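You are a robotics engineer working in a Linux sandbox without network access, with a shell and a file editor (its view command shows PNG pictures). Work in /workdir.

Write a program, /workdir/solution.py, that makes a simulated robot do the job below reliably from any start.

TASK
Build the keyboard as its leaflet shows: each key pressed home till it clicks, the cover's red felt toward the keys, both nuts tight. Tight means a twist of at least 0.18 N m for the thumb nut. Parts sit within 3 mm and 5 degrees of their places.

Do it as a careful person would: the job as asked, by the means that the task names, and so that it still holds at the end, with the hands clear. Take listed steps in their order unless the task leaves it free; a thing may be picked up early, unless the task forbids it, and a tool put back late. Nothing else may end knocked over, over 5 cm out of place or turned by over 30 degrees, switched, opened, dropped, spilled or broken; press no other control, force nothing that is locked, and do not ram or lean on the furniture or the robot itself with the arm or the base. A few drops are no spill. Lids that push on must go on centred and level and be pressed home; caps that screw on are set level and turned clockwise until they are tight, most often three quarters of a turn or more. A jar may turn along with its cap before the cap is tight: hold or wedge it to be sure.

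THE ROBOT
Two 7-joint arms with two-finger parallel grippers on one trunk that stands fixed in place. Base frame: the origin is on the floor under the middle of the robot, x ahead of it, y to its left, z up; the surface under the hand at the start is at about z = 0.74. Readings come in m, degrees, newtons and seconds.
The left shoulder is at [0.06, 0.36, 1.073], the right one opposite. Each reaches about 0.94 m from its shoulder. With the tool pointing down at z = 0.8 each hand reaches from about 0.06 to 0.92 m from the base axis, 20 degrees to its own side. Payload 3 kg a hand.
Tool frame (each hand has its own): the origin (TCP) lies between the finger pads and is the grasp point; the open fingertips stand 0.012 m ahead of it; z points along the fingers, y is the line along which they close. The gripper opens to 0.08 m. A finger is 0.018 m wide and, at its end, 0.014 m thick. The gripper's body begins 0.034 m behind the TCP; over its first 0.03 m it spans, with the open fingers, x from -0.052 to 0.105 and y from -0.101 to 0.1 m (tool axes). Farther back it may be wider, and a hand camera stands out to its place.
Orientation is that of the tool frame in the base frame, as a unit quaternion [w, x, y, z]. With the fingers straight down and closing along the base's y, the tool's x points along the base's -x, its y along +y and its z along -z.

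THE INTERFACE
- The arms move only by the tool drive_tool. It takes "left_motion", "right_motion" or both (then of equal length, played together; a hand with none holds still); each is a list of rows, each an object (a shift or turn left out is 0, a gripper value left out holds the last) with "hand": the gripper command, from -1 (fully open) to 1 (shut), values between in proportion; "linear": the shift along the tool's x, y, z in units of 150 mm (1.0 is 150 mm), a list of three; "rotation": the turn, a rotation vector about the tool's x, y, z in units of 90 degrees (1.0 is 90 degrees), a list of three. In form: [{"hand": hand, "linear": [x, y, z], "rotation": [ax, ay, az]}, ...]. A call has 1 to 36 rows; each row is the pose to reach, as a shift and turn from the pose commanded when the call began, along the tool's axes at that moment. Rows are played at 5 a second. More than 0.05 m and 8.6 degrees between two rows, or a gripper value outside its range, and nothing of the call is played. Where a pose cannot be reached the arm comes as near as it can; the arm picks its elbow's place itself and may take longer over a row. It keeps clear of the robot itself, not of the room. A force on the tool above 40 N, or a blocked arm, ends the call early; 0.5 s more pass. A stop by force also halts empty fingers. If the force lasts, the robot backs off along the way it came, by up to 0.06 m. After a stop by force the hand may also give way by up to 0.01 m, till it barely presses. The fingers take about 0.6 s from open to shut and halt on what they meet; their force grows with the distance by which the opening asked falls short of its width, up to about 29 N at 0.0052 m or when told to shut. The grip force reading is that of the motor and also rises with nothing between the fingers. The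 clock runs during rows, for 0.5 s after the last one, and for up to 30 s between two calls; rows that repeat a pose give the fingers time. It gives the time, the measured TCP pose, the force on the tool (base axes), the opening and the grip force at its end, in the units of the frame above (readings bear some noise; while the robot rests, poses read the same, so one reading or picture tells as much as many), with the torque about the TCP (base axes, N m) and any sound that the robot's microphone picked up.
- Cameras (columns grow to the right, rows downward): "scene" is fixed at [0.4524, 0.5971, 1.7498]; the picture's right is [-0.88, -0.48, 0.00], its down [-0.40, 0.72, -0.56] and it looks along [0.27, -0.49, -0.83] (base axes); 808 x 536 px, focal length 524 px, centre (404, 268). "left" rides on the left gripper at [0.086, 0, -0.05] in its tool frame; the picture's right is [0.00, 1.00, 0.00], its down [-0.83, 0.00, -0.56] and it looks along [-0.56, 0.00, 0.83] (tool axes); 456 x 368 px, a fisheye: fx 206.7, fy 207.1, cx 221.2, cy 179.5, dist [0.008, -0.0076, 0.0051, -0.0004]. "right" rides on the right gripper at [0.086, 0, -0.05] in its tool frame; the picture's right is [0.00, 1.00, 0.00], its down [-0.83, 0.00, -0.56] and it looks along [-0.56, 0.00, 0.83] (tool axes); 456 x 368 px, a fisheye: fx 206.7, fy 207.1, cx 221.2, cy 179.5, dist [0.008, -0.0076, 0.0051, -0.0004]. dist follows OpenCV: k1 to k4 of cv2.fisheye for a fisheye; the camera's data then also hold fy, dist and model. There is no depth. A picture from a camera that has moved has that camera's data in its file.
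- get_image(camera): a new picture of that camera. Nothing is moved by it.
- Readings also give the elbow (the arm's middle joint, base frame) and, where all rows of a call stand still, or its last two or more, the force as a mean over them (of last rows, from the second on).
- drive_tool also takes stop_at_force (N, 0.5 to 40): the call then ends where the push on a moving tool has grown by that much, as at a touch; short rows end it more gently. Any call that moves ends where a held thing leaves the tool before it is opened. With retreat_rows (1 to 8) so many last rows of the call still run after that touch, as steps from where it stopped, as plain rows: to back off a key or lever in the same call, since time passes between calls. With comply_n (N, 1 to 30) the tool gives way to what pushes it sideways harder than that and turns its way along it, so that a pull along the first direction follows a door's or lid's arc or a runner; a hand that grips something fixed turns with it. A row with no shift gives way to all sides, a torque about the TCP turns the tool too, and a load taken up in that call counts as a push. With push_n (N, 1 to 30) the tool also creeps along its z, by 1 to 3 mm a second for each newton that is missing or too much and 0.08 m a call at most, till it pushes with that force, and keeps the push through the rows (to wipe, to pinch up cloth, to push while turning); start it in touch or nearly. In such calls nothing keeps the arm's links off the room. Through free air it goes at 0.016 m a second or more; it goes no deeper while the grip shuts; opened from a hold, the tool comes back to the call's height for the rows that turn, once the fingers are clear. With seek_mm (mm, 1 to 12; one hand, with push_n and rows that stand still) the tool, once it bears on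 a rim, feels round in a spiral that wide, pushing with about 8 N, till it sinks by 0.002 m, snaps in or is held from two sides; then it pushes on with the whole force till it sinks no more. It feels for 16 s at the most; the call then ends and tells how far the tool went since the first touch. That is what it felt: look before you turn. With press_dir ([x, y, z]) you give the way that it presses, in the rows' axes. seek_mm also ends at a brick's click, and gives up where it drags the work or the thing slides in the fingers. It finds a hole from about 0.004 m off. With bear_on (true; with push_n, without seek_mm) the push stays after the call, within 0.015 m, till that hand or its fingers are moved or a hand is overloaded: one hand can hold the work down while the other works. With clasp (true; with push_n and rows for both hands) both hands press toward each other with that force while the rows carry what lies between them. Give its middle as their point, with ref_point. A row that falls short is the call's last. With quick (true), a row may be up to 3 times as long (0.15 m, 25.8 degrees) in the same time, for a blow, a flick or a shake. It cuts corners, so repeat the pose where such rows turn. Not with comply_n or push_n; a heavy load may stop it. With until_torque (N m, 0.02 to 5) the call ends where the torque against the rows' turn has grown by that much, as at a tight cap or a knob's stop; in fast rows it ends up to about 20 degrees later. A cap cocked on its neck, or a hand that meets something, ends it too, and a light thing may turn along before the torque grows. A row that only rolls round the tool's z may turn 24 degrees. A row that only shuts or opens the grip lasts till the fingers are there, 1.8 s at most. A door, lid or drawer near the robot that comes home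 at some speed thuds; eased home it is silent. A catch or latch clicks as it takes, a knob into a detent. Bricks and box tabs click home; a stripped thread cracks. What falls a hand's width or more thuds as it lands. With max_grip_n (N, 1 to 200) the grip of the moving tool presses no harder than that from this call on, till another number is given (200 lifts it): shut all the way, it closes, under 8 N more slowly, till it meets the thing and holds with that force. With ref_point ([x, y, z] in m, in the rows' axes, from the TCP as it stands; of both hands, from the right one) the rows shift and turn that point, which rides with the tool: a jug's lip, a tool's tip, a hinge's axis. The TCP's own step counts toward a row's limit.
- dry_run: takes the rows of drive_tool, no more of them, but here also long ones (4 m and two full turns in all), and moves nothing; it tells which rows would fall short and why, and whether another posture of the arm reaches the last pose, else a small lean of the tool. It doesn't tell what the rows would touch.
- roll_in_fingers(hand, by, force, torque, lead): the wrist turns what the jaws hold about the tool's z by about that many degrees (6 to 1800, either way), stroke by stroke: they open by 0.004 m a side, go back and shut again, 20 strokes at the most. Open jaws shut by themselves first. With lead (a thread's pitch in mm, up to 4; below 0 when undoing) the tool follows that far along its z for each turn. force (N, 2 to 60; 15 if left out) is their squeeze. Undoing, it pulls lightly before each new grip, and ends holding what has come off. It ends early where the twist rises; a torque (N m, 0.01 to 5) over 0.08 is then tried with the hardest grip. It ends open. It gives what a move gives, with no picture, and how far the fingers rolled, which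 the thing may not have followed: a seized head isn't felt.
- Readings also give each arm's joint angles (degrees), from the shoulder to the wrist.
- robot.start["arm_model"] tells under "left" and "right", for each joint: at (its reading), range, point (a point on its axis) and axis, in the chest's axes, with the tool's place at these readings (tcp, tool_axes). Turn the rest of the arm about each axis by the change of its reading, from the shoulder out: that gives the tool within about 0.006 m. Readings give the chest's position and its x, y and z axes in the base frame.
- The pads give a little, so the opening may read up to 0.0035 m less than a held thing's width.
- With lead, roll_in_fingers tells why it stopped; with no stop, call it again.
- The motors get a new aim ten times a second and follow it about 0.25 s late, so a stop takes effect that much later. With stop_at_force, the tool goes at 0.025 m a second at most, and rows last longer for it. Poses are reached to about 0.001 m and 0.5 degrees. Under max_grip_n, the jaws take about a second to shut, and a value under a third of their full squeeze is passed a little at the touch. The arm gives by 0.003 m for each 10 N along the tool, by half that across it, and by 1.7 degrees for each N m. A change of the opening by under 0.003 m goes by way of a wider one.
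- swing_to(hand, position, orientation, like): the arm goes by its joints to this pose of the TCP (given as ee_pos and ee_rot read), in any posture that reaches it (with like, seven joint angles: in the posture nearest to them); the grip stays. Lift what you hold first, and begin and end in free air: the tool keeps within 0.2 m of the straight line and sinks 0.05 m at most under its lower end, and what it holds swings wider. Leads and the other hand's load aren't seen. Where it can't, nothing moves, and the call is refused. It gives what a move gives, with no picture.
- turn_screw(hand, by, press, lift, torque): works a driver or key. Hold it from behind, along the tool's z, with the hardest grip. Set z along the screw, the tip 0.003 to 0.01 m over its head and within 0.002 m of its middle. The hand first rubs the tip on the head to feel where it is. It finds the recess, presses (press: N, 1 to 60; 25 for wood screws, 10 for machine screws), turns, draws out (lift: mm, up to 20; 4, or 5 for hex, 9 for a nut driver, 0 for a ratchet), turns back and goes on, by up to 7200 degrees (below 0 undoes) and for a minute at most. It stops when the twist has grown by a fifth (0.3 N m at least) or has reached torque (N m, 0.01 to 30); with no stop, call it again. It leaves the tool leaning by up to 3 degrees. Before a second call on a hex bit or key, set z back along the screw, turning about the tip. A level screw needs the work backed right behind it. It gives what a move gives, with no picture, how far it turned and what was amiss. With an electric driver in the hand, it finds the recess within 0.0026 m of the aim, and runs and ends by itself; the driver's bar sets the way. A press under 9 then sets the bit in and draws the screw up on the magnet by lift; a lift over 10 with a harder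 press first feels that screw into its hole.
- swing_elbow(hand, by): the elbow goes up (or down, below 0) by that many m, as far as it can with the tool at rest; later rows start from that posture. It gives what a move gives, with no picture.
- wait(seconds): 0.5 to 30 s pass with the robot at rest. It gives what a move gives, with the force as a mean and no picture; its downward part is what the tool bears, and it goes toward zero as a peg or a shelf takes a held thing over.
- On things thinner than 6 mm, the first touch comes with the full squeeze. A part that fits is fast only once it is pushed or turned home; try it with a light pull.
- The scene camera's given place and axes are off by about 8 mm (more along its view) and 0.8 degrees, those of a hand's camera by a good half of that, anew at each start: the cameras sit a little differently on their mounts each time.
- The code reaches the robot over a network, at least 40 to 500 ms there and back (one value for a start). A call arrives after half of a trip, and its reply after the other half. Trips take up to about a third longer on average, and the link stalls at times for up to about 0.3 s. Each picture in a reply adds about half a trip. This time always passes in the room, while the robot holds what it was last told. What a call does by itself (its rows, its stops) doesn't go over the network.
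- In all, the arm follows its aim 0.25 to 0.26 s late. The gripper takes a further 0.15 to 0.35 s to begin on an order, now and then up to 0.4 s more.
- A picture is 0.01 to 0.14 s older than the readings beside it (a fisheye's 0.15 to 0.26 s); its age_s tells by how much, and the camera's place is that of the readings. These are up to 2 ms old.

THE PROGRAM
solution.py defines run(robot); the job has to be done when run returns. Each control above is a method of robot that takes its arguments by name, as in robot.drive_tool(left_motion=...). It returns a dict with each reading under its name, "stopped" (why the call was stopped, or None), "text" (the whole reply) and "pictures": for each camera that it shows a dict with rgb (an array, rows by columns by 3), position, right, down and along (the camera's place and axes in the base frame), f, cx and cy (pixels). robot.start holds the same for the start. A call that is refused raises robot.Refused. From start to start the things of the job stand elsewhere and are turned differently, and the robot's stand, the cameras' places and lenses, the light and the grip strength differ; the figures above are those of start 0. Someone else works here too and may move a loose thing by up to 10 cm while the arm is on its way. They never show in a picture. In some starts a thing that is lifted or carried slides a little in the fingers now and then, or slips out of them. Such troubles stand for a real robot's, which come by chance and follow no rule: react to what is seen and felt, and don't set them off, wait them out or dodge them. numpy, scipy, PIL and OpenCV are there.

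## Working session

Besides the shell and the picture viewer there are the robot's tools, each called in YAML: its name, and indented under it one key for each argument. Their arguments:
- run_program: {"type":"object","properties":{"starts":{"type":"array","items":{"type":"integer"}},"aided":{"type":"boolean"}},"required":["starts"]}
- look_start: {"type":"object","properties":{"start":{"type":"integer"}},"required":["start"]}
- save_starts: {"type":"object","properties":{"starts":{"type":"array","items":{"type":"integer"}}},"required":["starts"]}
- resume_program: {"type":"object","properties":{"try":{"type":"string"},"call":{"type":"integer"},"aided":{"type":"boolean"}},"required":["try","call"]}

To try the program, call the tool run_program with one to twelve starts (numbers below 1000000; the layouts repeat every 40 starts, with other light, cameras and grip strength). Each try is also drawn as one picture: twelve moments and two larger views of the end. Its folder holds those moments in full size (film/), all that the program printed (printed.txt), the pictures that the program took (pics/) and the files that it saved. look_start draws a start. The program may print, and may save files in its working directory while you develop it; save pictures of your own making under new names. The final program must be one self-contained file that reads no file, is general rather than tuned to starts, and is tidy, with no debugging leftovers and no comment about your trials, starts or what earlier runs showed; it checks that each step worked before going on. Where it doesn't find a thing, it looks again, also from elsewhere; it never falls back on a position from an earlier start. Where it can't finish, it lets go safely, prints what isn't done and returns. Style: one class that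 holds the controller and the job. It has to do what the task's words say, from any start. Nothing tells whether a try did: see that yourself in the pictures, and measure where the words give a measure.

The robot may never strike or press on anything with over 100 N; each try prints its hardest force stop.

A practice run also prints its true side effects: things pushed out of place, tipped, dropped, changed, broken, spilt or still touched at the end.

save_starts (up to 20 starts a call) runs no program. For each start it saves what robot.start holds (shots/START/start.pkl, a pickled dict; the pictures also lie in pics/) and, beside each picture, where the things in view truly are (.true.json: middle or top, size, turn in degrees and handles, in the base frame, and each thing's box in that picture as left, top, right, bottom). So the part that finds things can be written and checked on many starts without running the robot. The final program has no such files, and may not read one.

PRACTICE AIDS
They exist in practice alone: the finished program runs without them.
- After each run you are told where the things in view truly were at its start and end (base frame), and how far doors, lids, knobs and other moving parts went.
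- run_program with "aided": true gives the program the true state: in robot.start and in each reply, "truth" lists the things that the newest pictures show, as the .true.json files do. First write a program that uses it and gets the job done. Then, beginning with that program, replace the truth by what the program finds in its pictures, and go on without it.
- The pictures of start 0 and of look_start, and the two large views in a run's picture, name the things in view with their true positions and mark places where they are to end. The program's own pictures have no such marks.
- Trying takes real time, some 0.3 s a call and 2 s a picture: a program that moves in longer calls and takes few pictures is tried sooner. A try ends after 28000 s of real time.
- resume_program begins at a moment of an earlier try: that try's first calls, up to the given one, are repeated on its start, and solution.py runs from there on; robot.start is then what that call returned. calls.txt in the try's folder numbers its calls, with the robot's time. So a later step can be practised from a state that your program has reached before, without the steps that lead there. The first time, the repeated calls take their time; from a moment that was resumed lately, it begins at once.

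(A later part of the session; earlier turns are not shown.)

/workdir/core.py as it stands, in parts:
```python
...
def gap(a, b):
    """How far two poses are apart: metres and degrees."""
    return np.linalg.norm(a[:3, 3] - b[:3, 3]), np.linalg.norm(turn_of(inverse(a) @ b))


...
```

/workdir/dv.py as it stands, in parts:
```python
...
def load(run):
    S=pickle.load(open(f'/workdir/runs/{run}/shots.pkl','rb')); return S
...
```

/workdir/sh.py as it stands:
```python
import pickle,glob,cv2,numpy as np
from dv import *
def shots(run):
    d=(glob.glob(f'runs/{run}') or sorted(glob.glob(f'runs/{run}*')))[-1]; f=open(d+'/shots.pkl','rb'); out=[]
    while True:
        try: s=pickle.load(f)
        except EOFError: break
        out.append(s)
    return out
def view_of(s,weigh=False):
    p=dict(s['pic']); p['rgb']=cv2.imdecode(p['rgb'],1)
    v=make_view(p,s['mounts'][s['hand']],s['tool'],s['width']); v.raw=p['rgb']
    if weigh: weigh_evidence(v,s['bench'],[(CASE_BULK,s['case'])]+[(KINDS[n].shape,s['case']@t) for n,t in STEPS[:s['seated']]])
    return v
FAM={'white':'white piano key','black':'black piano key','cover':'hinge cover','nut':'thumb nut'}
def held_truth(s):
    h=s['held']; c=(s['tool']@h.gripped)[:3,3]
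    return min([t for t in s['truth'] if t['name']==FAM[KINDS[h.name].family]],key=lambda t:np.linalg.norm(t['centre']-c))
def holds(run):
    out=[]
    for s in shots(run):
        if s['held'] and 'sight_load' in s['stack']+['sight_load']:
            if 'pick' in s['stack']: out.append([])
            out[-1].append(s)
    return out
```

```bash
cd /workdir; export OMP_NUM_THREADS=1 OPENBLAS_NUM_THREADS=1; cat > h6.py <<'E'
from sh import *
R=pickle.load(open('h5_0.pkl','rb'))+pickle.load(open('h5_1.pkl','rb'))
print(len(R))
good=lambda c:c[6]<2.8 and c[7]<3.5
print('--- prior wrong')
for x in R:
    if x['e'][0]>3.2 or x['e'][1]>4.5:
        f=x['C'][0]; G=[c for c in x['C'] if good(c)]; b=max(x['C'],key=lambda c:c[4]); g=max(G,key=lambda c:c[4]) if G else None
        d=lambda c:f"{c[0]}{c[1]:+d},{c[2]:+d} s{c[4]:.2f} L{c[5]:.0f} e{c[6]:.0f}/{c[7]:.0f}"
        if x['fresh'] or x['n']%2==0: print(x['r'][1:3]+x['r'][9:],x['n'],x['fam'][:2],'F' if x['fresh'] else ' ',f"e{x['e'][0]:.0f}/{x['e'][1]:.0f} dw{x['dw']:.1f} | {d(f)} | best {d(b)} | good {d(g) if g else None}")
E
python h6.py
```

```text
634
--- prior wrong
170 427 wh F e6/0 dw0.1 | firm+0,+0 s0.47 L214 e5/0 | best firm+1,+0 s0.49 L215 e5/0 | good None
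170 440 wh   e6/0 dw0.1 | firm+0,+0 s0.56 L216 e6/0 | best long+0,+0 s0.56 L215 e6/0 | good None
170 468 wh   e6/0 dw0.1 | firm+0,+0 s0.55 L220 e5/0 | best firm+1,+0 s0.59 L220 e5/0 | good None
170 788 wh F e4/90 dw0.0 | firm+0,+0 s0.44 L312 e4/90 | best long-12,-6 s0.61 L340 e11/90 | good None
170 792 wh   e4/5 dw0.0 | firm+0,+0 s0.33 L312 e4/5 | best long+3,+0 s0.40 L311 e4/5 | good None
170 1215 bl F e13/7 dw0.0 | firm+0,+0 s0.47 L147 e13/7 | best long+0,+6 s0.55 L125 e17/0 | good down-8,-6 s0.33 L138 e2/1
170 1218 bl   e13/7 dw0.0 | firm+0,+0 s0.17 L169 e13/7 | best down+12,+6 s0.60 L117 e28/0 | good down-8,-6 s0.13 L198 e2/0
170 1226 bl   e12/6 dw0.1 | firm+0,+0 s0.21 L173 e12/6 | best firm-1,+0 s0.50 L158 e12/6 | good None
170 1259 bl F e10/11 dw0.0 | firm+0,+0 s0.45 L339 e9/11 | best down-8,-6 s0.63 L300 e4/5 | good down-12,-6 s0.61 L283 e2/3
170 1262 bl   e9/11 dw0.0 | firm+0,+0 s0.48 L353 e10/11 | best long+3,+6 s0.68 L302 e7/7 | good None
170 1450 bl F e13/0 dw0.0 | firm+0,+0 s0.64 L414 e13/0 | best long+3,+6 s0.79 L474 e15/6 | good None
1711 154 wh F e3/6 dw0.0 | firm+0,+0 s0.30 L147 e4/6 | best long-3,+6 s0.67 L129 e2/1 | good long-3,+6 s0.67 L129 e2/1
1711 890 bl F e4/0 dw0.0 | firm+0,+0 s0.39 L160 e4/0 | best down+4,+0 s0.75 L187 e4/1 | good long+0,+0 s0.71 L184 e1/1
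1711 1360 bl   e2/8 dw0.0 | firm+0,+0 s0.34 L197 e2/8 | best down+12,+0 s0.65 L227 e10/9 | good long-3,-6 s0.57 L226 e1/0
1711 1370 bl   e3/9 dw0.0 | firm+0,+0 s0.34 L193 e3/9 | best down+4,-6 s0.59 L223 e1/1 | good down+4,-6 s0.59 L223 e1/1
1711 1380 bl   e3/9 dw0.0 | firm+0,+0 s0.33 L193 e3/9 | best down+8,-6 s0.60 L228 e5/3 | good long+0,-6 s0.59 L226 e2/1
1711 1388 bl   e5/11 dw0.8 | firm+0,+0 s0.34 L189 e5/11 | best down+4,-6 s0.65 L225 e1/3 | good down+4,-6 s0.65 L225 e1/3
1711 1462 bl   e4/7 dw0.0 | firm+0,+0 s0.36 L156 e4/7 | best long+0,-6 s0.73 L191 e2/1 | good long+0,-6 s0.73 L191 e2/1
172 436 wh F e3/0 dw0.0 | firm+0,+0 s0.68 L129 e3/0 | best down+4,+0 s0.74 L125 e3/0 | good None
172 818 bl   e2/5 dw0.0 | firm+0,+0 s0.50 L349 e2/5 | best down+8,+6 s0.56 L383 e3/2 | good down+4,+6 s0.55 L360 e2/0
172 906 bl F e8/11 dw0.0 | firm+0,+0 s0.42 L355 e8/11 | best long+12,+6 s0.56 L236 e6/3 | good long+7,+6 s0.45 L255 e2/3
172 912 bl   e9/10 dw0.1 | firm+0,+0 s0.32 L348 e9/10 | best down-12,-6 s0.52 L292 e4/6 | good None
172 920 bl   e8/1 dw0.1 | firm+0,+0 s0.39 L350 e8/1 | best long+7,+6 s0.57 L300 e3/3 | good down-8,+0 s0.44 L306 e2/1
172 924 bl   e9/1 dw0.1 | firm+0,+0 s0.43 L350 e8/1 | best down-12,+0 s0.59 L280 e5/1 | good long+7,+6 s0.59 L288 e2/2
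174 921 bl F e8/11 dw0.0 | firm+0,+0 s0.27 L248 e8/11 | best firm+1,+0 s0.42 L244 e8/11 | good None
174 924 bl   e8/2 dw0.0 | firm+0,+0 s0.50 L238 e8/2 | best long-3,+0 s0.66 L249 e9/2 | good None
174 938 bl   e8/11 dw0.0 | firm+0,+0 s0.31 L237 e8/11 | best firm+1,+0 s0.49 L240 e8/11 | good None
174 948 bl   e8/8 dw0.0 | firm+0,+0 s0.27 L240 e8/8 | best long+3,+0 s0.41 L224 e8/8 | good down-8,-6 s0.41 L251 e1/1
174 956 bl   e8/8 dw0.0 | firm+0,+0 s0.16 L244 e8/8 | best long-3,+0 s0.53 L256 e8/8 | good down-8,-6 s0.24 L243 e1/2
174 964 bl   e8/7 dw0.0 | firm+0,+0 s0.39 L244 e8/7 | best down-12,+0 s0.50 L216 e4/6 | good down-8,-6 s0.38 L235 e1/1
174 972 bl   e7/7 dw0.0 | firm+0,+0 s0.22 L244 e7/7 | best down-12,+0 s0.31 L212 e4/7 | good down-8,-6 s0.29 L239 e1/1
174 984 bl   e5/8 dw0.1 | firm+0,+0 s0.35 L242 e5/8 | best down-4,-6 s0.54 L252 e2/1 | good down-4,-6 s0.54 L252 e2/1
174 1050 bl   e5/4 dw0.0 | firm+0,+0 s0.48 L362 e5/4 | best long+0,-6 s0.65 L362 e1/1 | good long+0,-6 s0.65 L362 e1/1
174 1058 bl   e5/6 dw0.0 | firm+0,+0 s0.42 L354 e5/6 | best long+0,-6 s0.71 L362 e1/0 | good long+0,-6 s0.71 L362 e1/0
174 1159 bl F e1/5 dw0.0 | firm+0,+0 s0.43 L471 e1/5 | best down+4,+6 s0.57 L483 e2/1 | good down+4,+6 s0.57 L483 e2/1
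190 968 bl   e7/2 dw1.5 | firm+0,+0 s0.41 L187 e7/2 | best down+12,+6 s0.69 L255 e5/4 | good down+8,+0 s0.59 L244 e1/2
190 990 bl   e8/1 dw1.5 | firm+0,+0 s0.33 L187 e8/1 | best down+8,+0 s0.80 L243 e2/0 | good down+8,+0 s0.80 L243 e2/0
1918 134 bl F e9/1 dw0.0 | firm+0,+0 s0.10 L76 e9/1 | best down-12,+6 s0.57 L24 e14/6 | good long+12,+0 s0.42 L70 e2/0
1918 786 bl F e2/5 dw0.0 | firm+0,+0 s0.49 L382 e2/5 | best firm+1,+0 s0.53 L382 e2/5 | good None
1728 872 bl   e4/1 dw0.6 | firm+0,+0 s0.32 L184 e4/1 | best down+4,+0 s0.65 L196 e2/1 | good down+4,+0 s0.65 L196 e2/1
1728 886 bl   e4/0 dw0.6 | firm+0,+0 s0.19 L172 e4/0 | best down+4,+0 s0.71 L208 e1/0 | good down+4,+0 s0.71 L208 e1/0
1728 906 bl   e4/0 dw0.6 | firm+0,+0 s0.49 L184 e4/0 | best long+0,+0 s0.61 L192 e4/1 | good down+4,+0 s0.59 L192 e1/1
1728 918 bl   e4/0 dw0.6 | firm+0,+0 s0.60 L184 e4/0 | best down+4,-6 s0.73 L214 e2/3 | good down+4,-6 s0.73 L214 e2/3
176 221 wh F e18/2 dw0.0 | firm+0,+0 s0.09 L107 e18/2 | best long+17,+0 s0.45 L92 e8/1 | good None
176 228 wh   e17/1 dw0.0 | firm+0,+0 s0.10 L108 e17/1 | best long+12,-6 s0.57 L101 e9/3 | good None
176 432 wh F e4/85 dw0.0 | firm+0,+0 s0.16 L148 e4/85 | best down+4,+6 s0.48 L148 e3/85 | good None
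176 436 wh   e4/1 dw0.0 | firm+0,+0 s0.46 L140 e4/0 | best firm-1,+0 s0.49 L152 e3/1 | good None
176 475 wh F e4/1 dw0.0 | firm+0,+0 s0.13 L52 e4/1 | best long+7,-6 s0.42 L96 e7/7 | good None
176 478 wh   e4/86 dw0.0 | firm+0,+0 s0.29 L48 e4/86 | best down-8,-6 s0.41 L67 e10/80 | good None
179 157 wh F e6/1 dw0.0 | firm+0,+0 s0.53 L217 e7/1 | best firm+0,+0 s0.53 L217 e7/1 | good None
179 249 wh F e5/49 dw0.2 | firm+0,+0 s0.13 L231 e5/49 | best long+12,+0 s0.47 L164 e13/49 | good None
179 252 wh   e6/0 dw0.3 | firm+0,+0 s0.19 L229 e5/0 | best firm-1,+0 s0.42 L232 e4/0 | good None
179 384 wh F e21/10 dw0.0 | firm+0,+0 s0.08 L69 e21/10 | best long-22,+6 s0.67 L27 e4/3 | good None
179 390 wh   e21/1 dw0.0 | firm+0,+0 s0.03 L70 e21/1 | best long-22,+6 s0.59 L38 e4/4 | good long-22,+0 s0.45 L56 e1/0
179 727 wh F e3/1 dw0.0 | firm+0,+0 s0.42 L245 e4/1 | best long+0,+6 s0.63 L240 e1/0 | good long+0,+6 s0.63 L240 e1/0
1910 791 wh F e15/1 dw0.0 | firm+0,+0 s0.38 L233 e15/1 | best long-12,+0 s0.72 L254 e1/0 | good long-12,+0 s0.72 L254 e1/0
1910 796 wh   e14/0 dw0.0 | firm+0,+0 s0.45 L231 e14/0 | best long-12,+0 s0.78 L253 e1/1 | good long-12,+0 s0.78 L253 e1/1
1910 1491 bl F e7/34 dw0.0 | firm+0,+0 s0.28 L430 e7/34 | best down-12,+6 s0.48 L468 e5/24 | good None
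1910 1496 bl   e7/33 dw0.0 | firm+0,+0 s0.24 L430 e8/33 | best down-12,+0 s0.54 L424 e5/28 | good None
192 316 wh F e4/2 dw0.0 | firm+0,+0 s0.12 L103 e4/2 | best long-7,+0 s0.70 L112 e4/1 | good long-3,+0 s0.67 L111 e2/1
192 1349 bl F e12/3 dw0.0 | firm+0,+0 s0.35 L469 e11/3 | best down+12,+0 s0.47 L486 e2/2 | good down+12,+0 s0.47 L486 e2/2
194 786 bl   e6/3 dw1.1 | firm+0,+0 s0.32 L248 e6/3 | best firm+1,+0 s0.68 L251 e6/3 | good down+8,-6 s0.61 L275 e2/0
194 810 bl   e6/3 dw1.1 | firm+0,+0 s0.53 L248 e6/3 | best down+8,-6 s0.76 L295 e2/1 | good down+8,-6 s0.76 L295 e2/1
194 1534 nu F e2/5 dw0.0 | firm+0,+0 s0.54 L66 e2/5 | best long-3,+6 s0.73 L80 e6/10 | good None
199 158 wh F e6/1 dw0.0 | firm+0,+0 s0.51 L218 e7/1 | best long+3,+0 s0.52 L214 e7/1 | good None
199 164 wh   e7/1 dw0.0 | firm+0,+0 s0.55 L216 e7/1 | best firm+0,+0 s0.55 L216 e7/1 | good None
199 180 wh   e6/1 dw0.0 | firm+0,+0 s0.56 L219 e6/1 | best long+0,+0 s0.56 L219 e6/1 | good None
199 186 wh   e6/1 dw0.0 | firm+0,+0 s0.49 L216 e7/1 | best down-4,-6 s0.53 L212 e7/1 | good None
199 318 wh F e8/0 dw0.0 | firm+0,+0 s0.18 L105 e8/0 | best long-7,+0 s0.79 L78 e0/1 | good long-7,+0 s0.79 L78 e0/1
199 324 wh   e8/1 dw-0.1 | firm+0,+0 s0.25 L113 e8/1 | best long-7,+0 s0.58 L92 e0/0 | good long-7,+0 s0.58 L92 e0/0
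199 778 bl   e9/2 dw1.8 | firm+0,+0 s0.22 L192 e9/2 | best down+12,+6 s0.64 L259 e4/4 | good down+8,+0 s0.62 L263 e3/1
199 788 bl   e9/2 dw1.9 | firm+0,+0 s0.18 L192 e9/2 | best down+12,+0 s0.61 L255 e3/3 | good down+12,-6 s0.61 L309 e3/2
```

```bash
cd /workdir; export OMP_NUM_THREADS=1 OPENBLAS_NUM_THREADS=1; cat > h7.py <<'E'
from sh import *
R=pickle.load(open('h5_0.pkl','rb'))+pickle.load(open('h5_1.pkl','rb'))
for x in R:
    A=[]
    for c in x['C']:
        d=(c[3][:3,3]-x['before'][:3,3])*1000
        A.append((c[0]=='firm',c[1],c[4],c[5],np.hypot(*d[:2]),max(-d[2],0),max(d[2],0),gap(c[3],x['before'])[1],c[6],c[7],c[0]=='down',np.linalg.norm(d)))
    x['A']=np.array(A,float)
def loss(x,i): return float(x['A'][i,8]>3.2 or x['A'][i,9]>4)
def old(x):
    A=x['A']; s=A[:,2]-A[:,11]/400-A[:,7]/400; s[A[:,10]>0]=-9; s[1:3]=-9; s[abs(A[:,1])>12]=-9; s[0]=A[0,2]+(.2 if x['fam']=='black' else .07); return s.argmax()
def rule(x,bonus,h,dn,up,dg,lat,lw):
    A=x['A']; sup=A[:,2]*np.minimum(A[:,3]/A[0,3],1.3)**lw
    s=sup-A[:,4]*h-A[:,5]*dn-A[:,6]*up-A[:,7]*dg; s[:3]=sup[:3]+bonus-[0,lat,lat]; return s.argmax()
for fam in('black','white','nut','cover'):
  for fresh in (True,False):
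    X_=[x for x in R if x['fam']==fam and x['fresh']==fresh]
    # later sights: only those whose first sight had a right prior
    if not fresh:
        first={}
        for x in R:
            if x['fresh']: cur=(x['r'],loss(x,0))
            x['f']=cur[1] if cur[0]==x['r'] else 0
        X_=[x for x in X_ if not x['f']]
    okp=[x for x in X_ if not loss(x,0)]; bad=[x for x in X_ if loss(x,0)]
    print(fam,fresh,len(okp),len(bad),'old',sum(loss(x,old(x)) for x in okp),sum(loss(x,old(x)) for x in bad))
    res=[]
    for p in itertools.product((.05,.1,.15,.2),(.0025,.01,.02,.04),(.0025,.01),(.0025,.01,.04),(.0025,.01),(0.02,9),(0,.5)):
        a=sum(loss(x,rule(x,*p)) for x in okp); b=sum(loss(x,rule(x,*p)) for x in bad); res.append((2*a+b,a,b,p))
    res.sort()
    for r in res[:4]: print('    ',r)
E
python h7.py
```

```text
black True 105 11 old 2.0 11.0
     (10.0, 0.0, 10.0, (0.15, 0.0025, 0.01, 0.04, 0.01, 0.02, 0))
     (11.0, 0.0, 11.0, (0.15, 0.0025, 0.0025, 0.0025, 0.01, 0.02, 0))
     (11.0, 0.0, 11.0, (0.15, 0.0025, 0.0025, 0.01, 0.01, 0.02, 0))
     (11.0, 0.0, 11.0, (0.15, 0.0025, 0.0025, 0.04, 0.01, 0.02, 0))Traceback (most recent call last):
  File "/workdir/h7.py", line 23, in <module>
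    x['f']=cur[1] if cur[0]==x['r'] else 0
                     ^^^
NameError: name 'cur' is not defined. Did you mean: 'chr'?
```

```bash
cd /workdir; export OMP_NUM_THREADS=1 OPENBLAS_NUM_THREADS=1; sed -i "s/first={}/cur=('',0)/" h7.py; python h7.py
```

```text
black True 105 11 old 2.0 11.0
     (10.0, 0.0, 10.0, (0.15, 0.0025, 0.01, 0.04, 0.01, 0.02, 0))
     (11.0, 0.0, 11.0, (0.15, 0.0025, 0.0025, 0.0025, 0.01, 0.02, 0))
     (11.0, 0.0, 11.0, (0.15, 0.0025, 0.0025, 0.01, 0.01, 0.02, 0))
     (11.0, 0.0, 11.0, (0.15, 0.0025, 0.0025, 0.04, 0.01, 0.02, 0))
black False 198 35 old 15.0 25.0
     (23.0, 2.0, 19.0, (0.15, 0.02, 0.01, 0.01, 0.0025, 0.02, 0.5))
     (24.0, 1.0, 22.0, (0.1, 0.04, 0.01, 0.01, 0.0025, 0.02, 0))
     (24.0, 1.0, 22.0, (0.1, 0.04, 0.01, 0.04, 0.0025, 0.02, 0))
     (24.0, 1.0, 22.0, (0.15, 0.04, 0.01, 0.0025, 0.0025, 0.02, 0.5))
white True 40 14 old 2.0 10.0
     (10.0, 0.0, 10.0, (0.05, 0.0025, 0.0025, 0.04, 0.0025, 0.02, 0.5))
     (10.0, 0.0, 10.0, (0.05, 0.0025, 0.0025, 0.04, 0.01, 0.02, 0.5))
     (10.0, 0.0, 10.0, (0.05, 0.0025, 0.01, 0.04, 0.0025, 0.02, 0.5))
     (10.0, 0.0, 10.0, (0.05, 0.0025, 0.01, 0.04, 0.01, 0.02, 0.5))
white False 59 0 old 6.0 0
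     (2.0, 1.0, 0, (0.1, 0.04, 0.0025, 0.04, 0.01, 0.02, 0.5))
     (2.0, 1.0, 0, (0.1, 0.04, 0.01, 0.04, 0.01, 0.02, 0.5))
     (2.0, 1.0, 0, (0.15, 0.02, 0.0025, 0.01, 0.01, 0.02, 0.5))
     (2.0, 1.0, 0, (0.15, 0.02, 0.01, 0.01, 0.01, 0.02, 0.5))
nut True 28 1 old 6.0 1.0
     (1.0, 0.0, 1.0, (0.15, 0.02, 0.01, 0.01, 0.01, 0.02, 0))
     (1.0, 0.0, 1.0, (0.15, 0.02, 0.01, 0.01, 0.01, 0.02, 0.5))
     (1.0, 0.0, 1.0, (0.15, 0.02, 0.01, 0.01, 0.01, 9, 0))
     (1.0, 0.0, 1.0, (0.15, 0.02, 0.01, 0.04, 0.01, 0.02, 0))
nut False 52 1 old 10.0 0.0
     (0.0, 0.0, 0.0, (0.1, 0.04, 0.0025, 0.0025, 0.01, 0.02, 0))
     (0.0, 0.0, 0.0, (0.1, 0.04, 0.0025, 0.01, 0.01, 0.02, 0))
     (0.0, 0.0, 0.0, (0.1, 0.04, 0.0025, 0.04, 0.01, 0.02, 0))
     (0.0, 0.0, 0.0, (0.1, 0.04, 0.01, 0.0025, 0.01, 0.02, 0))
cover True 12 0 old 0.0 0
     (0.0, 0.0, 0, (0.05, 0.0025, 0.0025, 0.0025, 0.0025, 0.02, 0))
     (0.0, 0.0, 0, (0.05, 0.0025, 0.0025, 0.0025, 0.0025, 0.02, 0.5))
     (0.0, 0.0, 0, (0.05, 0.0025, 0.0025, 0.0025, 0.0025, 9, 0))
     (0.0, 0.0, 0, (0.05, 0.0025, 0.0025, 0.0025, 0.0025, 9, 0.5))
cover False 13 0 old 0.0 0
     (0.0, 0.0, 0, (0.05, 0.0025, 0.0025, 0.0025, 0.0025, 0.02, 0))
     (0.0, 0.0, 0, (0.05, 0.0025, 0.0025, 0.0025, 0.0025, 0.02, 0.5))
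     (0.0, 0.0, 0, (0.05, 0.0025, 0.0025, 0.0025, 0.0025, 9, 0))
     (0.0, 0.0, 0, (0.05, 0.0025, 0.0025, 0.0025, 0.0025, 9, 0.5))
```

```bash
cd /workdir; export OMP_NUM_THREADS=1 OPENBLAS_NUM_THREADS=1; sed -n '1,/^def rule/p' h7.py | head -n -1 > h8.py; cat >> h8.py <<'E'
def rule(x,P):
    A=x['A']; sup=A[:,2]*np.minimum(A[:,3]/A[0,3],1.3)**.5
    wide=x['fresh'] and x['fam']!='nut'; d=np.array([(c[3][:3,3]-x['before'][:3,3])*1000 for c in x['C']]); 
    exp=x['dw']*5 if x['fam']=='black' and x['w']<12.5 and x['dw']>.45 else 0
    s=sup-A[:,4]*(P[0] if wide else P[1])-abs(d[:,2]+exp)*P[2]-A[:,7]*P[3]
    s[:3]=sup[:3]+(P[4] if not exp else -.1)-np.array([0,.02,.02])
    if not wide: s[[i for i,c in enumerate(x['C']) if c[0]=='long' and c[1]!=0 or c[0]=='down' and c[1]<0]]=-9
    return s.argmax()
cur=('',0)
for x in R:
    if x['fresh']: cur=(x['r'],loss(x,0))
    x['f']=cur[1] if cur[0]==x['r'] and not x['fresh'] else 0
for P in [(.0025,.02,.01,.006,.12),(.0025,.02,.01,.004,.15),(.0025,.03,.01,.006,.1),(.004,.03,.012,.008,.1),(.004,.04,.01,.005,.08),(.003,.03,.01,.007,.12)]:
  o=[]
  for fam in('black','white','nut'):
    for fresh in (True,False):
      X_=[x for x in R if x['fam']==fam and x['fresh']==fresh and not x['f']]
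      okp=[x for x in X_ if not loss(x,0)]; bad=[x for x in X_ if loss(x,0)]
      o.append(f"{fam[0]}{'F' if fresh else 'L'} {sum(loss(x,rule(x,P)) for x in okp):.0f}/{len(okp)} {sum(loss(x,rule(x,P)) for x in bad):.0f}/{len(bad)}")
  print(P,' | '.join(o))
P=(.0025,.03,.01,.006,.1)
for x in R:
    if not x['f'] and x['fam']=='black' and not x['fresh'] and loss(x,rule(x,P)): i=rule(x,P); print(x['r'],x['n'],'e %.1f %.1f'%x['e'],'dw %.1f'%x['dw'],x['C'][i][:3],'-> %.1f %.1f'%x['C'][i][6:])
E
python h8.py
```

```text
(0.0025, 0.02, 0.01, 0.006, 0.12) bF 2/105 10/11 | bL 5/198 13/35 | wF 0/40 10/14 | wL 0/59 0/0 | nF 3/28 1/1 | nL 1/52 0/1
(0.0025, 0.02, 0.01, 0.004, 0.15) bF 2/105 10/11 | bL 2/198 12/35 | wF 0/40 10/14 | wL 0/59 0/0 | nF 1/28 1/1 | nL 0/52 0/1
(0.0025, 0.03, 0.01, 0.006, 0.1) bF 3/105 10/11 | bL 5/198 11/35 | wF 0/40 10/14 | wL 0/59 0/0 | nF 3/28 1/1 | nL 1/52 0/1
(0.004, 0.03, 0.012, 0.008, 0.1) bF 2/105 10/11 | bL 4/198 12/35 | wF 0/40 10/14 | wL 0/59 0/0 | nF 3/28 1/1 | nL 1/52 0/1
(0.004, 0.04, 0.01, 0.005, 0.08) bF 5/105 10/11 | bL 6/198 12/35 | wF 1/40 10/14 | wL 0/59 0/0 | nF 3/28 1/1 | nL 1/52 0/1
(0.003, 0.03, 0.01, 0.007, 0.12) bF 2/105 10/11 | bL 3/198 14/35 | wF 0/40 10/14 | wL 0/59 0/0 | nF 2/28 1/1 | nL 0/52 0/1
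017_start0 1322 e 2.0 0.3 dw 0.0 ('down', 4, 0) -> 3.3 2.2
017_start0 1511 e 1.5 7.1 dw -0.1 ('firm', -1, 0) -> 2.6 7.1
017_start11 1351 e 2.1 0.3 dw 0.0 ('firm', 1, 0) -> 3.2 0.3
017_start11 1462 e 4.1 6.6 dw 0.0 ('firm', -1, 0) -> 4.2 6.6
017_start2 818 e 1.8 4.5 dw 0.0 ('firm', 0, 0) -> 2.0 4.6
017_start4 1050 e 4.7 3.7 dw 0.0 ('firm', 0, 0) -> 4.8 3.7
019_start0 968 e 7.3 1.8 dw 1.5 ('down', 12, 6) -> 5.2 3.7
019_start0 1206 e 1.1 0.7 dw 0.0 ('down', 4, 0) -> 3.9 0.5
019_start35 833 e 0.5 4.8 dw 0.0 ('firm', 0, 0) -> 0.3 4.8
019_start8 1117 e 0.9 0.8 dw 0.0 ('down', 12, 0) -> 13.2 0.2
017_start28 879 e 3.8 0.2 dw 0.6 ('down', 8, 0) -> 4.4 0.1
017_start28 906 e 3.8 0.4 dw 0.6 ('long', 0, 0) -> 3.9 1.0
019_start4 786 e 5.6 3.5 dw 1.1 ('firm', 1, 0) -> 5.7 3.5
019_start9 785 e 8.3 1.6 dw 1.8 ('down', 12, 0) -> 3.9 1.6
019_start9 788 e 8.6 2.5 dw 1.9 ('down', 12, 0) -> 3.3 2.6
019_start9 1008 e 0.5 0.2 dw 0.0 ('down', 8, 0) -> 9.6 0.5
```

```bash
cd /workdir; export OMP_NUM_THREADS=1 OPENBLAS_NUM_THREADS=1; cat b8.py; python b8.py 019_start0 019_start8 019_start9 019_start35 019_start4 019_start18 019_start2| cut -c1-150
```

```text
from sh import *
import re
# per attempt: estimate errors of case (true from whites) and of the held key at the hover picture
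for r in sys.argv[1:]:
    S=shots(r); L=open(f'runs/{r}/log.txt').read().split('\n')
    W=[]
    for s in S:
        if s['seated']>=8 and s['seated']<13 and s['truth']:
            w=[t['centre'] for t in s['truth'] if t['name']=='white piano key']
            if len(w)==8: W.append(np.mean(w,0))
    c=np.mean(W,0); print(r,'true centre',np.round(c*1000,2),'bench',pv(S[-1]['bench']))
    byn={s['n']:s for s in S}
    for i,l in enumerate(L):
        if 'sight_seat =' in l:
            n=int(re.search(r'#(\d+)',l)[1]); s=byn[n]
            if s['held'].name!='black key': continue
            d=np.array([*map(float,re.search(r'None \[(.*?)\]',l)[1].split())]); C=s['bench']@shift(d[:3]*MM)@turn(d[3:])
            fh=L[i-1]; e=re.search(r'\| d \[(.*?)\] yaw (\S+) tilt (\S+)',fh); 
            res='-'
            for m in L[i+1:i+9]:
                if 'picture' in m or 'lower_in =' in m or 'SETB' in m: break
                if 'STOP' in m and res=='-': res=re.search(r'\] \[(.*?)\]',m)[1].split(); 
            if res=='-': continue
            seat=STEPS[s['seated']][1]
            print(f"  #{n} {s['hand'][0]} y{seat[1,3]*1000:.0f} yaw{upright_yaw(s['tool']):.0f} case dy {(C[1,3]-c[1])*1000:.1f} dx {(C[0,3]-c[0])*1000:.1f} cyaw {heading(C[:3,0]):.1f} key d[{' '.join(e[1].split())}] {e[2]} {e[3]} sup {fh.split('fit_held')[1].split('[')[0].strip()} stop y {float(res[1])-(c[1]+seat[1,3])*1000:.1f} z {res[2]} {'MISS' if float(res[2])>814 else ''}")
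019_start0 true centre [710.  -71.5 775. ] bench [710.03 -70.73 766.01  -0.     0.01   0.21]
  #848 r y70 yaw0 case dy 1.4 dx 0.0 cyaw 0.2 key d[0.4 1.3 -0.3] -0 1/0 sup 0.74 stop y 0.1 z 812. 
  #887 r y0 yaw0 case dy 1.3 dx 0.0 cyaw 0.2 key d[-0.3 0.4 -0.] 0 1/2 sup 0.34 stop y 0.4 z 815.3 MISS
  #895 r y0 yaw-0 case dy 1.4 dx -0.3 cyaw 0.2 key d[-0.6 -0.1 0.1] -0 0/2 sup 0.32 stop y 0.7 z 815.3 MISS
  #902 r y0 yaw0 case dy 1.3 dx -0.3 cyaw 0.2 key d[0.1 0.6 -0.5] 0 0/2 sup 0.47 stop y 2.3 z 815.5 MISS
  #912 r y0 yaw0 case dy 1.4 dx -0.2 cyaw 0.2 key d[3.6 0.4 -1.4] -0 1/2 sup SLID 0.58 stop y -0.7 z 812.8 
  #952 r y-47 yaw0 case dy 1.3 dx -0.4 cyaw 0.2 key d[0.5 0.9 -0.9] 0 0/1 sup 0.67 stop y -0.2 z 813.6 
  #961 r y-47 yaw1 case dy 1.4 dx -0.5 cyaw 0.2 key d[-0.1 0.2 7.4] -0 0/2 sup 0.38 stop y 0.7 z 813.4 
  #968 r y-47 yaw0 case dy 1.4 dx -0.4 cyaw 0.2 key d[0.4 0.5 7.3] 0 0/2 sup 0.41 stop y 1.2 z 819.5 MISS
  #973 r y-47 yaw0 case dy 1.2 dx -0.4 cyaw 0.2 key d[-0.2 0.5 7.3] 0 1/1 sup 0.45 stop y 1.8 z 821.3 MISS
  #1020 r y-47 yaw0 case dy 1.2 dx -0.6 cyaw 0.2 key d[-0.1 0.1 -0.7] 0 0/3 sup 0.43 stop y 0.6 z 815.2 MISS
  #1027 r y-47 yaw0 case dy 1.3 dx -0.5 cyaw 0.2 key d[-0.4 0.1 -0.6] -0 0/3 sup 0.39 stop y 0.4 z 811.4 
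  #1196 r y47 yaw0 case dy 1.3 dx -0.3 cyaw 0.2 key d[-1.1 0.3 1.4] 0 2/1 sup 0.44 stop y 1.4 z 817. MISS
  #1206 r y47 yaw0 case dy 1.3 dx -0.1 cyaw 0.2 key d[-0.5 0.1 0.8] 0 0/1 sup 0.47 stop y 0.2 z 811.4 
  #1317 r y-24 yaw-180 case dy 1.6 dx 0.3 cyaw 0.1 key d[-0.4 1.6 -0.6] -0 0/0 sup SLID 0.66 stop y 0.0 z 811.4 
019_start8 true centre [709.97  28.   775.  ] bench [710.46  27.8  765.94  -0.     0.     0.23]
  #843 l y70 yaw1 case dy -0.1 dx 0.9 cyaw 0.3 key d[0.4 0.2 -0.6] -0 0/0 sup 0.54 stop y -0.0 z 811.9 
  #886 l y0 yaw-180 case dy -0.0 dx -0.7 cyaw 0.3 key d[-0.4 -0.2 -0.2] 0 0/0 sup 0.82 stop y 0.2 z 811.7 
  #1036 r y-47 yaw0 case dy -0.4 dx 0.2 cyaw 0.3 key d[-0.9 -0.5 0.1] 0 0/3 sup 0.35 stop y 0.1 z 810.8 
  #1079 l y47 yaw-0 case dy 0.2 dx 0.8 cyaw 0.3 key d[0.4 -0.6 -0.7] -0 0/3 sup 0.43 stop y -0.0 z 812.2 
  #1117 r y-24 yaw0 case dy -0.3 dx 0.4 cyaw 0.3 key d[0. -0.3 -0.8] 0 0/1 sup 0.45 stop y 0.5 z 814.7 MISS
  #1124 r y-24 yaw0 case dy -0.5 dx 0.2 cyaw 0.3 key d[-0.2 -0.3 -0.2] 0 0/1 sup 0.33 stop y -0.8 z 811.3 
019_start9 true centre [660.    78.47 775.  ] bench [660.22  78.91 765.99  -0.     0.     0.26]
  #622 r y70 yaw-180 case dy -0.5 dx 1.7 cyaw 0.3 key d[1.3 -0.6 -0.1] 0 0/2 sup 0.73 stop y -0.2 z 812.9 
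  #691 l y0 yaw0 case dy 0.3 dx 0.1 cyaw 0.4 key d[0.5 0.3 -0.5] 0 0/0 sup 0.71 stop y 0.1 z 811.8 
  #731 r y-47 yaw-180 case dy -0.5 dx 1.0 cyaw 0.2 key d[0.6 -0.5 -0.8] 0 0/1 sup 0.78 stop y -0.2 z 812. 
  #773 l y47 yaw-0 case dy 0.4 dx 0.5 cyaw 0.4 key d[-2. -0.3 7.6] -0 0/2 sup 0.22 stop y -2.1 z 822.1 MISS
  #778 l y47 yaw0 case dy 0.3 dx 0.4 cyaw 0.4 key d[-1.4 -0.2 8.4] 0 0/2 sup 0.22 stop y 0.5 z 815.2 MISS
  #788 l y47 yaw-0 case dy 0.4 dx 0.6 cyaw 0.4 key d[-6.6 -0.6 8.8] 0 1/4 sup 0.34 stop y 1.9 z 820.5 MISS
  #793 l y47 yaw0 case dy 0.2 dx 0.5 cyaw 0.4 key d[-6.7 0.2 9.1] 0 0/4 sup 0.29 stop y 1.1 z 822.7 MISS
  #964 l y47 yaw0 case dy 0.3 dx 0.6 cyaw 0.4 key d[0.6 0.1 -0.1] 0 0/0 sup 0.61 stop y 0.3 z 811.8 
  #998 r y-24 yaw0 case dy 1.2 dx 0.8 cyaw 0.2 key d[-1.3 -0.3 -2.3] -1 0/8 sup 0.54 stop y 1.1 z 816. MISS
  #1008 r y-24 yaw0 case dy 1.4 dx 0.9 cyaw 0.2 key d[-1. 0.4 -2.2] -1 0/7 sup 0.42 stop y 1.3 z 816.1 MISS
  #1018 r y-24 yaw0 case dy 1.2 dx 1.0 cyaw 0.2 key d[-7.3 -0.6 -5.1] 0 0/13 sup 0.48 stop y 2.6 z 816.8 MISS
  #1075 l y-24 yaw0 case dy 0.5 dx 0.0 cyaw 0.3 key d[-0.1 0.7 -0.5] 0 0/0 sup 0.57 stop y 0.8 z 815.6 MISS
  #1081 l y-24 yaw0 case dy 0.5 dx 0.3 cyaw 0.3 key d[0.2 0.7 -0.7] -1 0/1 sup 0.60 stop y 0.4 z 811.4 
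019_start35 true centre [710.   28.5 775. ] bench [710.11  27.55 766.01   0.     0.01   0.37]
  #691 l y70 yaw1 case dy -0.4 dx 1.0 cyaw 0.3 key d[1.1 -0.5 0.2] -0 0/1 sup 0.64 stop y -0.1 z 811.7 
  #733 r y0 yaw0 case dy -0.8 dx 0.4 cyaw 0.2 key d[-0.3 -0.1 0.6] 0 0/1 sup 0.57 stop y -1.0 z 811.8 
  #774 r y-47 yaw-180 case dy -2.1 dx -2.0 cyaw 0.3 key d[-1.3 -1.9 -0.2] 0 0/1 sup 0.79 stop y -0.6 z 815.9 MISS
  #780 r y-47 yaw-180 case dy -2.0 dx -2.1 cyaw 0.3 key d[-1.1 -1.6 0.5] -1 0/1 sup 0.81 stop y -0.9 z 815.8 MISS
  #790 r y-47 yaw-179 case dy -1.7 dx -2.0 cyaw 0.2 key d[-0.9 -1.6 0.6] -0 0/0 sup 0.79 stop y 0.6 z 811.5 
  #833 l y47 yaw0 case dy -0.5 dx 0.9 cyaw 0.3 key d[0.1 -0.2 0.2] 0 0/5 sup 0.54 stop y 0.0 z 815.8 MISS
  #841 l y47 yaw1 case dy -0.6 dx 0.6 cyaw 0.3 key d[0. -0.6 -0.1] 1 0/4 sup 0.54 stop y 0.6 z 815.5 MISS
  #851 l y47 yaw0 case dy -0.7 dx 0.6 cyaw 0.3 key d[0.1 -0.6 -0.3] 0 0/4 sup 0.51 stop y 0.2 z 815.4 MISS
  #857 l y47 yaw0 case dy -0.7 dx 0.8 cyaw 0.3 key d[0.7 -0.8 -0.] 1 1/4 sup 0.63 stop y -0.8 z 812.5 
  #1067 r y-24 yaw0 case dy -0.9 dx 0.1 cyaw 0.3 key d[-0.3 0.3 -0.5] 0 0/0 sup 0.35 stop y -0.8 z 811.3 
019_start4 true centre [660. -22. 775.] bench [659.36 -21.47 765.98   0.01   0.    -0.42]
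  #669 r y70 yaw180 case dy 1.1 dx -2.4 cyaw -0.5 key d[-0.7 -0. -0.2] -0 1/0 sup 0.54 stop y 0.6 z 814.7 MISS
  #676 r y70 yaw180 case dy 0.9 dx -1.9 cyaw -0.4 key d[-1.4 0.3 -0.8] -0 0/0 sup 0.67 stop y 0.2 z 811.3 
  #720 l y0 yaw-0 case dy 0.5 dx -0.1 cyaw -0.3 key d[-0.4 0.7 0.4] -0 0/2 sup 0.66 stop y -0.4 z 812.4 
  #766 r y-47 yaw180 case dy 0.9 dx -0.9 cyaw -0.5 key d[-0.6 0.5 -0.4] -0 0/1 sup 0.51 stop y 1.0 z 815.2 MISS
  #773 r y-47 yaw180 case dy 1.0 dx -1.3 cyaw -0.5 key d[0.3 -0.5 -0.6] -1 0/1 sup 0.54 stop y 1.4 z 815.2 MISS
  #779 r y-47 yaw179 case dy 0.8 dx -0.9 cyaw -0.5 key d[0.6 -0.7 0.4] -1 1/0 sup 0.53 stop y 1.9 z 818.6 MISS
  #789 r y-47 yaw-180 case dy 0.7 dx -0.9 cyaw -0.4 key d[5.8 -1.6 5.1] 0 0/3 sup 0.58 stop y 1.8 z 818.6 MISS
  #840 r y-47 yaw-180 case dy 1.2 dx -1.0 cyaw -0.6 key d[0.8 -0.9 -0.2] -0 0/1 sup 0.55 stop y 1.8 z 815.6 MISS
  #849 r y-47 yaw180 case dy 1.0 dx -1.0 cyaw -0.5 key d[0.5 -0.7 -0.8] -0 1/1 sup 0.51 stop y 0.8 z 816.1 MISS
  #856 r y-47 yaw180 case dy 0.8 dx -1.1 cyaw -0.5 key d[-0.7 -0.2 -0.3] 0 0/0 sup SLID 0.41 stop y 1.4 z 815.7 MISS
  #862 r y-47 yaw179 case dy 0.9 dx -1.4 cyaw -0.4 key d[-1.2 -1. -0.4] 0 0/0 sup 0.59 stop y 0.4 z 811.6 
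  #947 l y47 yaw-0 case dy 0.4 dx -0.3 cyaw -0.3 key d[-0.8 -0.3 -0.3] -0 0/0 sup 0.63 stop y 0.9 z 815.6 MISS
  #955 l y47 yaw-0 case dy 0.4 dx -0.6 cyaw -0.3 key d[0.4 0.4 0.1] -0 0/0 sup 0.66 stop y -0.4 z 811.7 
  #1049 r y-24 yaw-0 case dy 0.7 dx -0.8 cyaw -0.4 key d[-1.1 -0. -0.1] -0 1/1 sup 0.39 stop y 1.0 z 816.1 MISS
  #1059 r y-24 yaw-1 case dy 0.6 dx -0.8 cyaw -0.4 key d[-1.2 -0.1 -0.6] 0 0/1 sup 0.40 stop y 0.6 z 812.3 
019_start18 true centre [660.  -21.5 775. ] bench [660.47 -20.82 765.88   0.     0.     0.08]
  #653 r y70 yaw-179 case dy 0.8 dx 0.8 cyaw -0.0 key d[0.5 0.3 -0.7] -0 0/0 sup 0.79 stop y 0.5 z 812.5 
  #661 r y70 yaw180 case dy 0.5 dx 0.5 cyaw -0.0 key d[0.2 -0.2 -0.6] -0 1/0 sup 0.80 stop y 0.2 z 815.8 MISS
  #668 r y70 yaw-180 case dy 0.6 dx 0.5 cyaw -0.0 key d[0.4 0.3 -0.7] 0 0/0 sup 0.81 stop y 0.5 z 812.5 
  #709 r y0 yaw-0 case dy 1.2 dx 0.6 cyaw 0.2 key d[0.2 1.1 -0.4] -0 0/3 sup 0.57 stop y 0.1 z 814.8 MISS
  #718 r y0 yaw0 case dy 1.4 dx 0.4 cyaw 0.2 key d[0.6 1.5 -0.3] 0 0/2 sup 0.68 stop y 0.3 z 814.8 MISS
  #728 r y0 yaw0 case dy 1.3 dx 0.4 cyaw 0.2 key d[0.7 0.4 -0.4] 0 0/2 sup 0.56 stop y 0.5 z 814.7 MISS
  #735 r y0 yaw0 case dy 1.2 dx 0.5 cyaw 0.2 key d[0.5 0.8 0.3] 0 1/2 sup 0.59 stop y -0.9 z 811.9 
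  #853 r y-47 yaw-180 case dy 0.6 dx 1.2 cyaw 0.1 key d[0.4 0.2 -0.7] 0 0/1 sup 0.84 stop y 0.6 z 815.6 MISS
  #859 r y-47 yaw-180 case dy 0.7 dx 1.1 cyaw 0.1 key d[1.1 0.6 -0.7] 1 1/0 sup SLID 0.81 stop y 0.5 z 815.2 MISS
  #865 r y-47 yaw180 case dy 0.5 dx 1.0 cyaw 0.1 key d[0.8 0.6 -0.6] -0 1/0 sup 0.83 stop y 1.4 z 815.8 MISS
  #871 r y-47 yaw180 case dy 0.7 dx 1.2 cyaw 0.1 key d[0.8 0.8 -1.] -0 0/1 sup 0.86 stop y -0.8 z 811.9 
  #920 r y47 yaw-180 case dy 0.6 dx 0.8 cyaw 0.3 key d[1.1 -0.4 -0.8] 0 0/0 sup SLID 0.81 stop y 0.3 z 815.2 MISS
  #927 r y47 yaw-180 case dy 0.7 dx 1.1 cyaw 0.3 key d[0.9 0.2 -0.6] 0 0/0 sup 0.80 stop y 0.9 z 815.6 MISS
  #935 r y47 yaw-180 case dy 0.6 dx 1.1 cyaw 0.2 key d[1.2 0.1 -0.4] 0 0/0 sup 0.80 stop y 1.0 z 815.2 MISS
  #941 r y47 yaw-180 case dy 0.7 dx 1.1 cyaw 0.3 key d[1.6 -0.2 -0.4] 0 0/0 sup 0.78 stop y -0.6 z 811.6 
  #986 r y-24 yaw0 case dy 1.2 dx 0.6 cyaw 0.2 key d[1. 1.1 -0.3] -1 0/0 sup 0.56 stop y 0.0 z 811.9 
019_start2 true centre [ 660. -122.  775.] bench [ 660.19 -121.22  765.93   -0.01    0.01   -0.13]
  #916 r y70 yaw-180 case dy 0.9 dx -3.7 cyaw -0.2 key d[0. 0.3 1.4] 0 0/2 sup 0.64 stop y -0.0 z 812.2 
  #954 r y0 yaw-0 case dy 0.2 dx -0.1 cyaw -0.1 key d[-0.3 -0.5 0.2] -0 0/0 sup 0.70 stop y 0.2 z 811.4 
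  #966 r y0 yaw-0 case dy -0.0 dx -0.2 cyaw -0.1 key d[0.3 0.1 -0.1] -0 0/0 sup 0.70 stop y 0.4 z 812.1 
  #1005 r y-47 yaw180 case dy 0.6 dx -2.9 cyaw -0.2 key d[0.5 -0.2 -0.] -0 0/0 sup 0.66 stop y 0.4 z 811.2 
  #1048 r y47 yaw180 case dy 0.7 dx -3.5 cyaw -0.1 key d[-0.5 0.1 0.5] -0 0/1 sup 0.65 stop y 0.2 z 811.9 
  #1383 r y-24 yaw-0 case dy 0.4 dx -0.0 cyaw -0.1 key d[-0.5 0.4 0.3] -0 0/1 sup 0.48 stop y 0.7 z 816.2 MISS
  #1390 r y-24 yaw-0 case dy 0.1 dx -0.0 cyaw -0.1 key d[-1. -0.7 0.2] -0 0/0 sup 0.51 stop y 0.3 z 811.9 
```

```bash
cd /workdir; cat src/g_reach.py | sed -n '95,168p'; grep -n "def " src/b_geom.py src/h_plan.py src/e_case.py
```

```text
def hand_points(tools, opening):
    """Points on the fingers and on the body of the hand, for each tool pose."""
    finger = place_points(tools, FINGER_POINTS * [1, 0, 1])
    aside = (FINGER_POINTS[:, 1] + np.reshape(opening, (-1, 1)) / 2)[..., None] * tools[:, None, :3, 1]
    return np.hstack([finger + aside, finger - aside]), place_points(tools, BODY_POINTS)


def room(chart, tools, opening, load=None):
    """How far the hand, and the points of its load, stay above or off everything at tool poses."""
    finger, body = hand_points(tools, opening)
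    groups = [(finger, chart.near, 0), (body, chart.wide, 2 * MM)]
    if load is not None:
        groups.append((place_points(tools, load), chart.near, 0))
    return np.min([np.minimum(points[..., 2] - height_at(heights, points), stand_distance(chart.case, points))
                   .min(axis=1, initial=1) - margin for points, heights, margin in groups], axis=0)


def room_from(shape, pose, tools, opening):
    """How far the hand stays off one solid."""
    points = np.hstack(hand_points(inverse(pose) @ tools, opening))
    return distance_to(shape, points.reshape(-1, 3)).reshape(points.shape[:2]).min(axis=1, initial=1)


def way_points(hand, start, end, cell=12 * MM):
    distance, degrees = gap(start, end)
    count = 2 + int(max(distance / cell, degrees / 6, abs(wrist_roll(hand, end) - wrist_roll(hand, start)) / 6))
    return between(hand, start, end, np.linspace(0, 1, count))


def find_route(chart, hand, start, end, opening, load=None):
    """Corners of a free way between two tool poses, or None."""
    def raised(pose, height, back):
        local = carry(inverse(chart.case), pose[:3, 3])
        return shift(max(height - pose[2, 3], 0) * Z - np.clip(local[0], 0, back) * chart.case[:3, 0]) @ pose

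    at_ends = room(chart, np.array([start, end]), opening, load).min() - 2 * MM
    coarse = Record(**{**vars(chart), "near": chart.wide})
    for margin, staged, (height, back) in itertools.product((8 * MM, 3 * MM), (False, True), DETOURS):
        out, down = ([pose, *staged * [raised(pose, 0, back)], raised(pose, height, back)] for pose in (start, end))
        corners = out + down[::-1]
        legs = [way_points(hand, a, b) for a, b in zip(corners, corners[1:])]
        middle = legs[len(legs) // 2][slice(None) if height else slice(1, -1)]
        if (room(coarse, middle, opening, load).min(initial=1) >= margin + 2 * MM
                and room(chart, np.concatenate(legs), opening, load).min() >= np.clip(at_ends, -5 * MM, margin)):
            return [b for a, b in zip(corners, corners[1:]) if not np.allclose(a, b)] or [end]
    return None


@functools.cache
def camera_stances(distance):
    """Tool poses that have the origin in the upper part of the picture, and how awkward each is."""
    found = []
    for yaw, pitch, ahead, aside in itertools.product(range(0, 360, 15), (0, 12, -12, 24, -24), (26, 10), (0, 22, -22)):
        look = (turn(Y, -ahead) @ turn(X, aside))[:3, 2]
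        found.append((turn(Z, yaw) @ POINTING_DOWN @ turn(Y, pitch) @ shift(-EYE - distance * look),
                      abs(pitch) / 40 + abs(aside) / 40))
    return [np.array(column) for column in zip(*found)]


def view_options(chart, hand, start, point, toward, distance, yaw=None):
    """Yields costs and tool poses for looking at a point from about the direction toward."""
    tools, costs = camera_stances(distance)
    tools = shift(point) @ tools
    eyes = place_points(tools, EYE[None])[:, 0]
    costs = (costs + arm_strain(hand, tools) + np.degrees(np.arccos(np.clip(unit(eyes - point) @ unit(toward), -1, 1))) / 12
             + abs(wrist_roll(hand, tools) - wrist_roll(hand, start)) / 120
             + (0 if yaw is None else abs(wrap(upright_yaw(tools) - yaw)) / 20))
    for i in np.argsort(costs)[:300]:
        sight = point + np.outer(np.linspace(0.15, 1, 20), eyes[i] - point)
        if (costs[i] < np.inf and room(chart, tools[[i]], OPEN)[0] > 18 * MM and stand_distance(chart.case, sight).min() > 8 * MM
                and (sight[:, 2] > height_at(chart.wide, sight)).all()):
            yield costs[i], tools[i]
src/b_geom.py:3:def unit(v):
src/b_geom.py:7:def shift(offset):
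src/b_geom.py:13:def turn(axis, degrees=1.0):
src/b_geom.py:20:def turn_of(pose):
src/b_geom.py:25:def turn_onto(a, b):
src/b_geom.py:31:def angle(a, b):
src/b_geom.py:35:def heading(v):
src/b_geom.py:39:def wrap(degrees):
src/b_geom.py:43:def inverse(pose):
src/b_geom.py:50:def carry(pose, points):
src/b_geom.py:54:def spun(pose, rotation):
src/b_geom.py:61:def gap(a, b):
src/b_geom.py:66:def box(xs, ys, zs):
src/b_geom.py:70:def drum(x, y, radius, zs, sides=24):
src/b_geom.py:76:def solid(*pieces, prints=(), spacing=3 * MM):
src/b_geom.py:115:def assembled(members):
src/b_geom.py:130:def distance_to(shape, points):
src/b_geom.py:136:def contains(shape, points):
src/b_geom.py:140:def hides(shape, eye, points, margin=-0.05 * MM):
src/b_geom.py:153:def top_of(shape, points):
src/h_plan.py:20:def grips_of(name):
src/h_plan.py:52:def alike_poses(name, pose):
src/h_plan.py:60:def way_out(chart, hand, tool, opening, shape, pose, load=None):
src/h_plan.py:73:def lifts_freely(chart, points):
src/h_plan.py:79:def pick_options(scene, name, pose, twists=(0,)):
src/h_plan.py:117:def sweeps_freely(chart, kind, pose, pivot, twist):
src/h_plan.py:123:def release_height(chart, tools, widths):
src/h_plan.py:128:def seat_options(scene, name, seat, grips, widths):
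src/h_plan.py:144:def free_spots(scene, near, radius):
src/h_plan.py:164:def set_down_options(scene, name, hand, rest, slack, grips, widths, near):
src/h_plan.py:184:def moves_toward(scene, name, pose, seat, rests, twists=(0,), direct=True):
src/h_plan.py:226:def good_moves(scene, name, pose, seat, direct=True):
src/h_plan.py:238:def pushes_of(chart, kind, pose):
src/h_plan.py:275:def pusher_poses(on_top):
src/h_plan.py:292:def place_pusher(chart, kind, pose, push):
src/h_plan.py:312:def best_push(scene, name, pose):
src/h_plan.py:316:    def offer(start, earlier):
src/e_case.py:5:def plan_grid(middle, half_x, half_y, cell):
src/e_case.py:11:def spot_case(view, middle, half_x, half_y):
src/e_case.py:37:def sight_case(view, guess):
src/e_case.py:46:def resight_case(views, shape, guess):
src/e_case.py:59:def solve_mounts(sightings, case):
src/e_case.py:64:    def small(values):
src/e_case.py:67:    def unpack(values):
src/e_case.py:70:    def misses(values):
```

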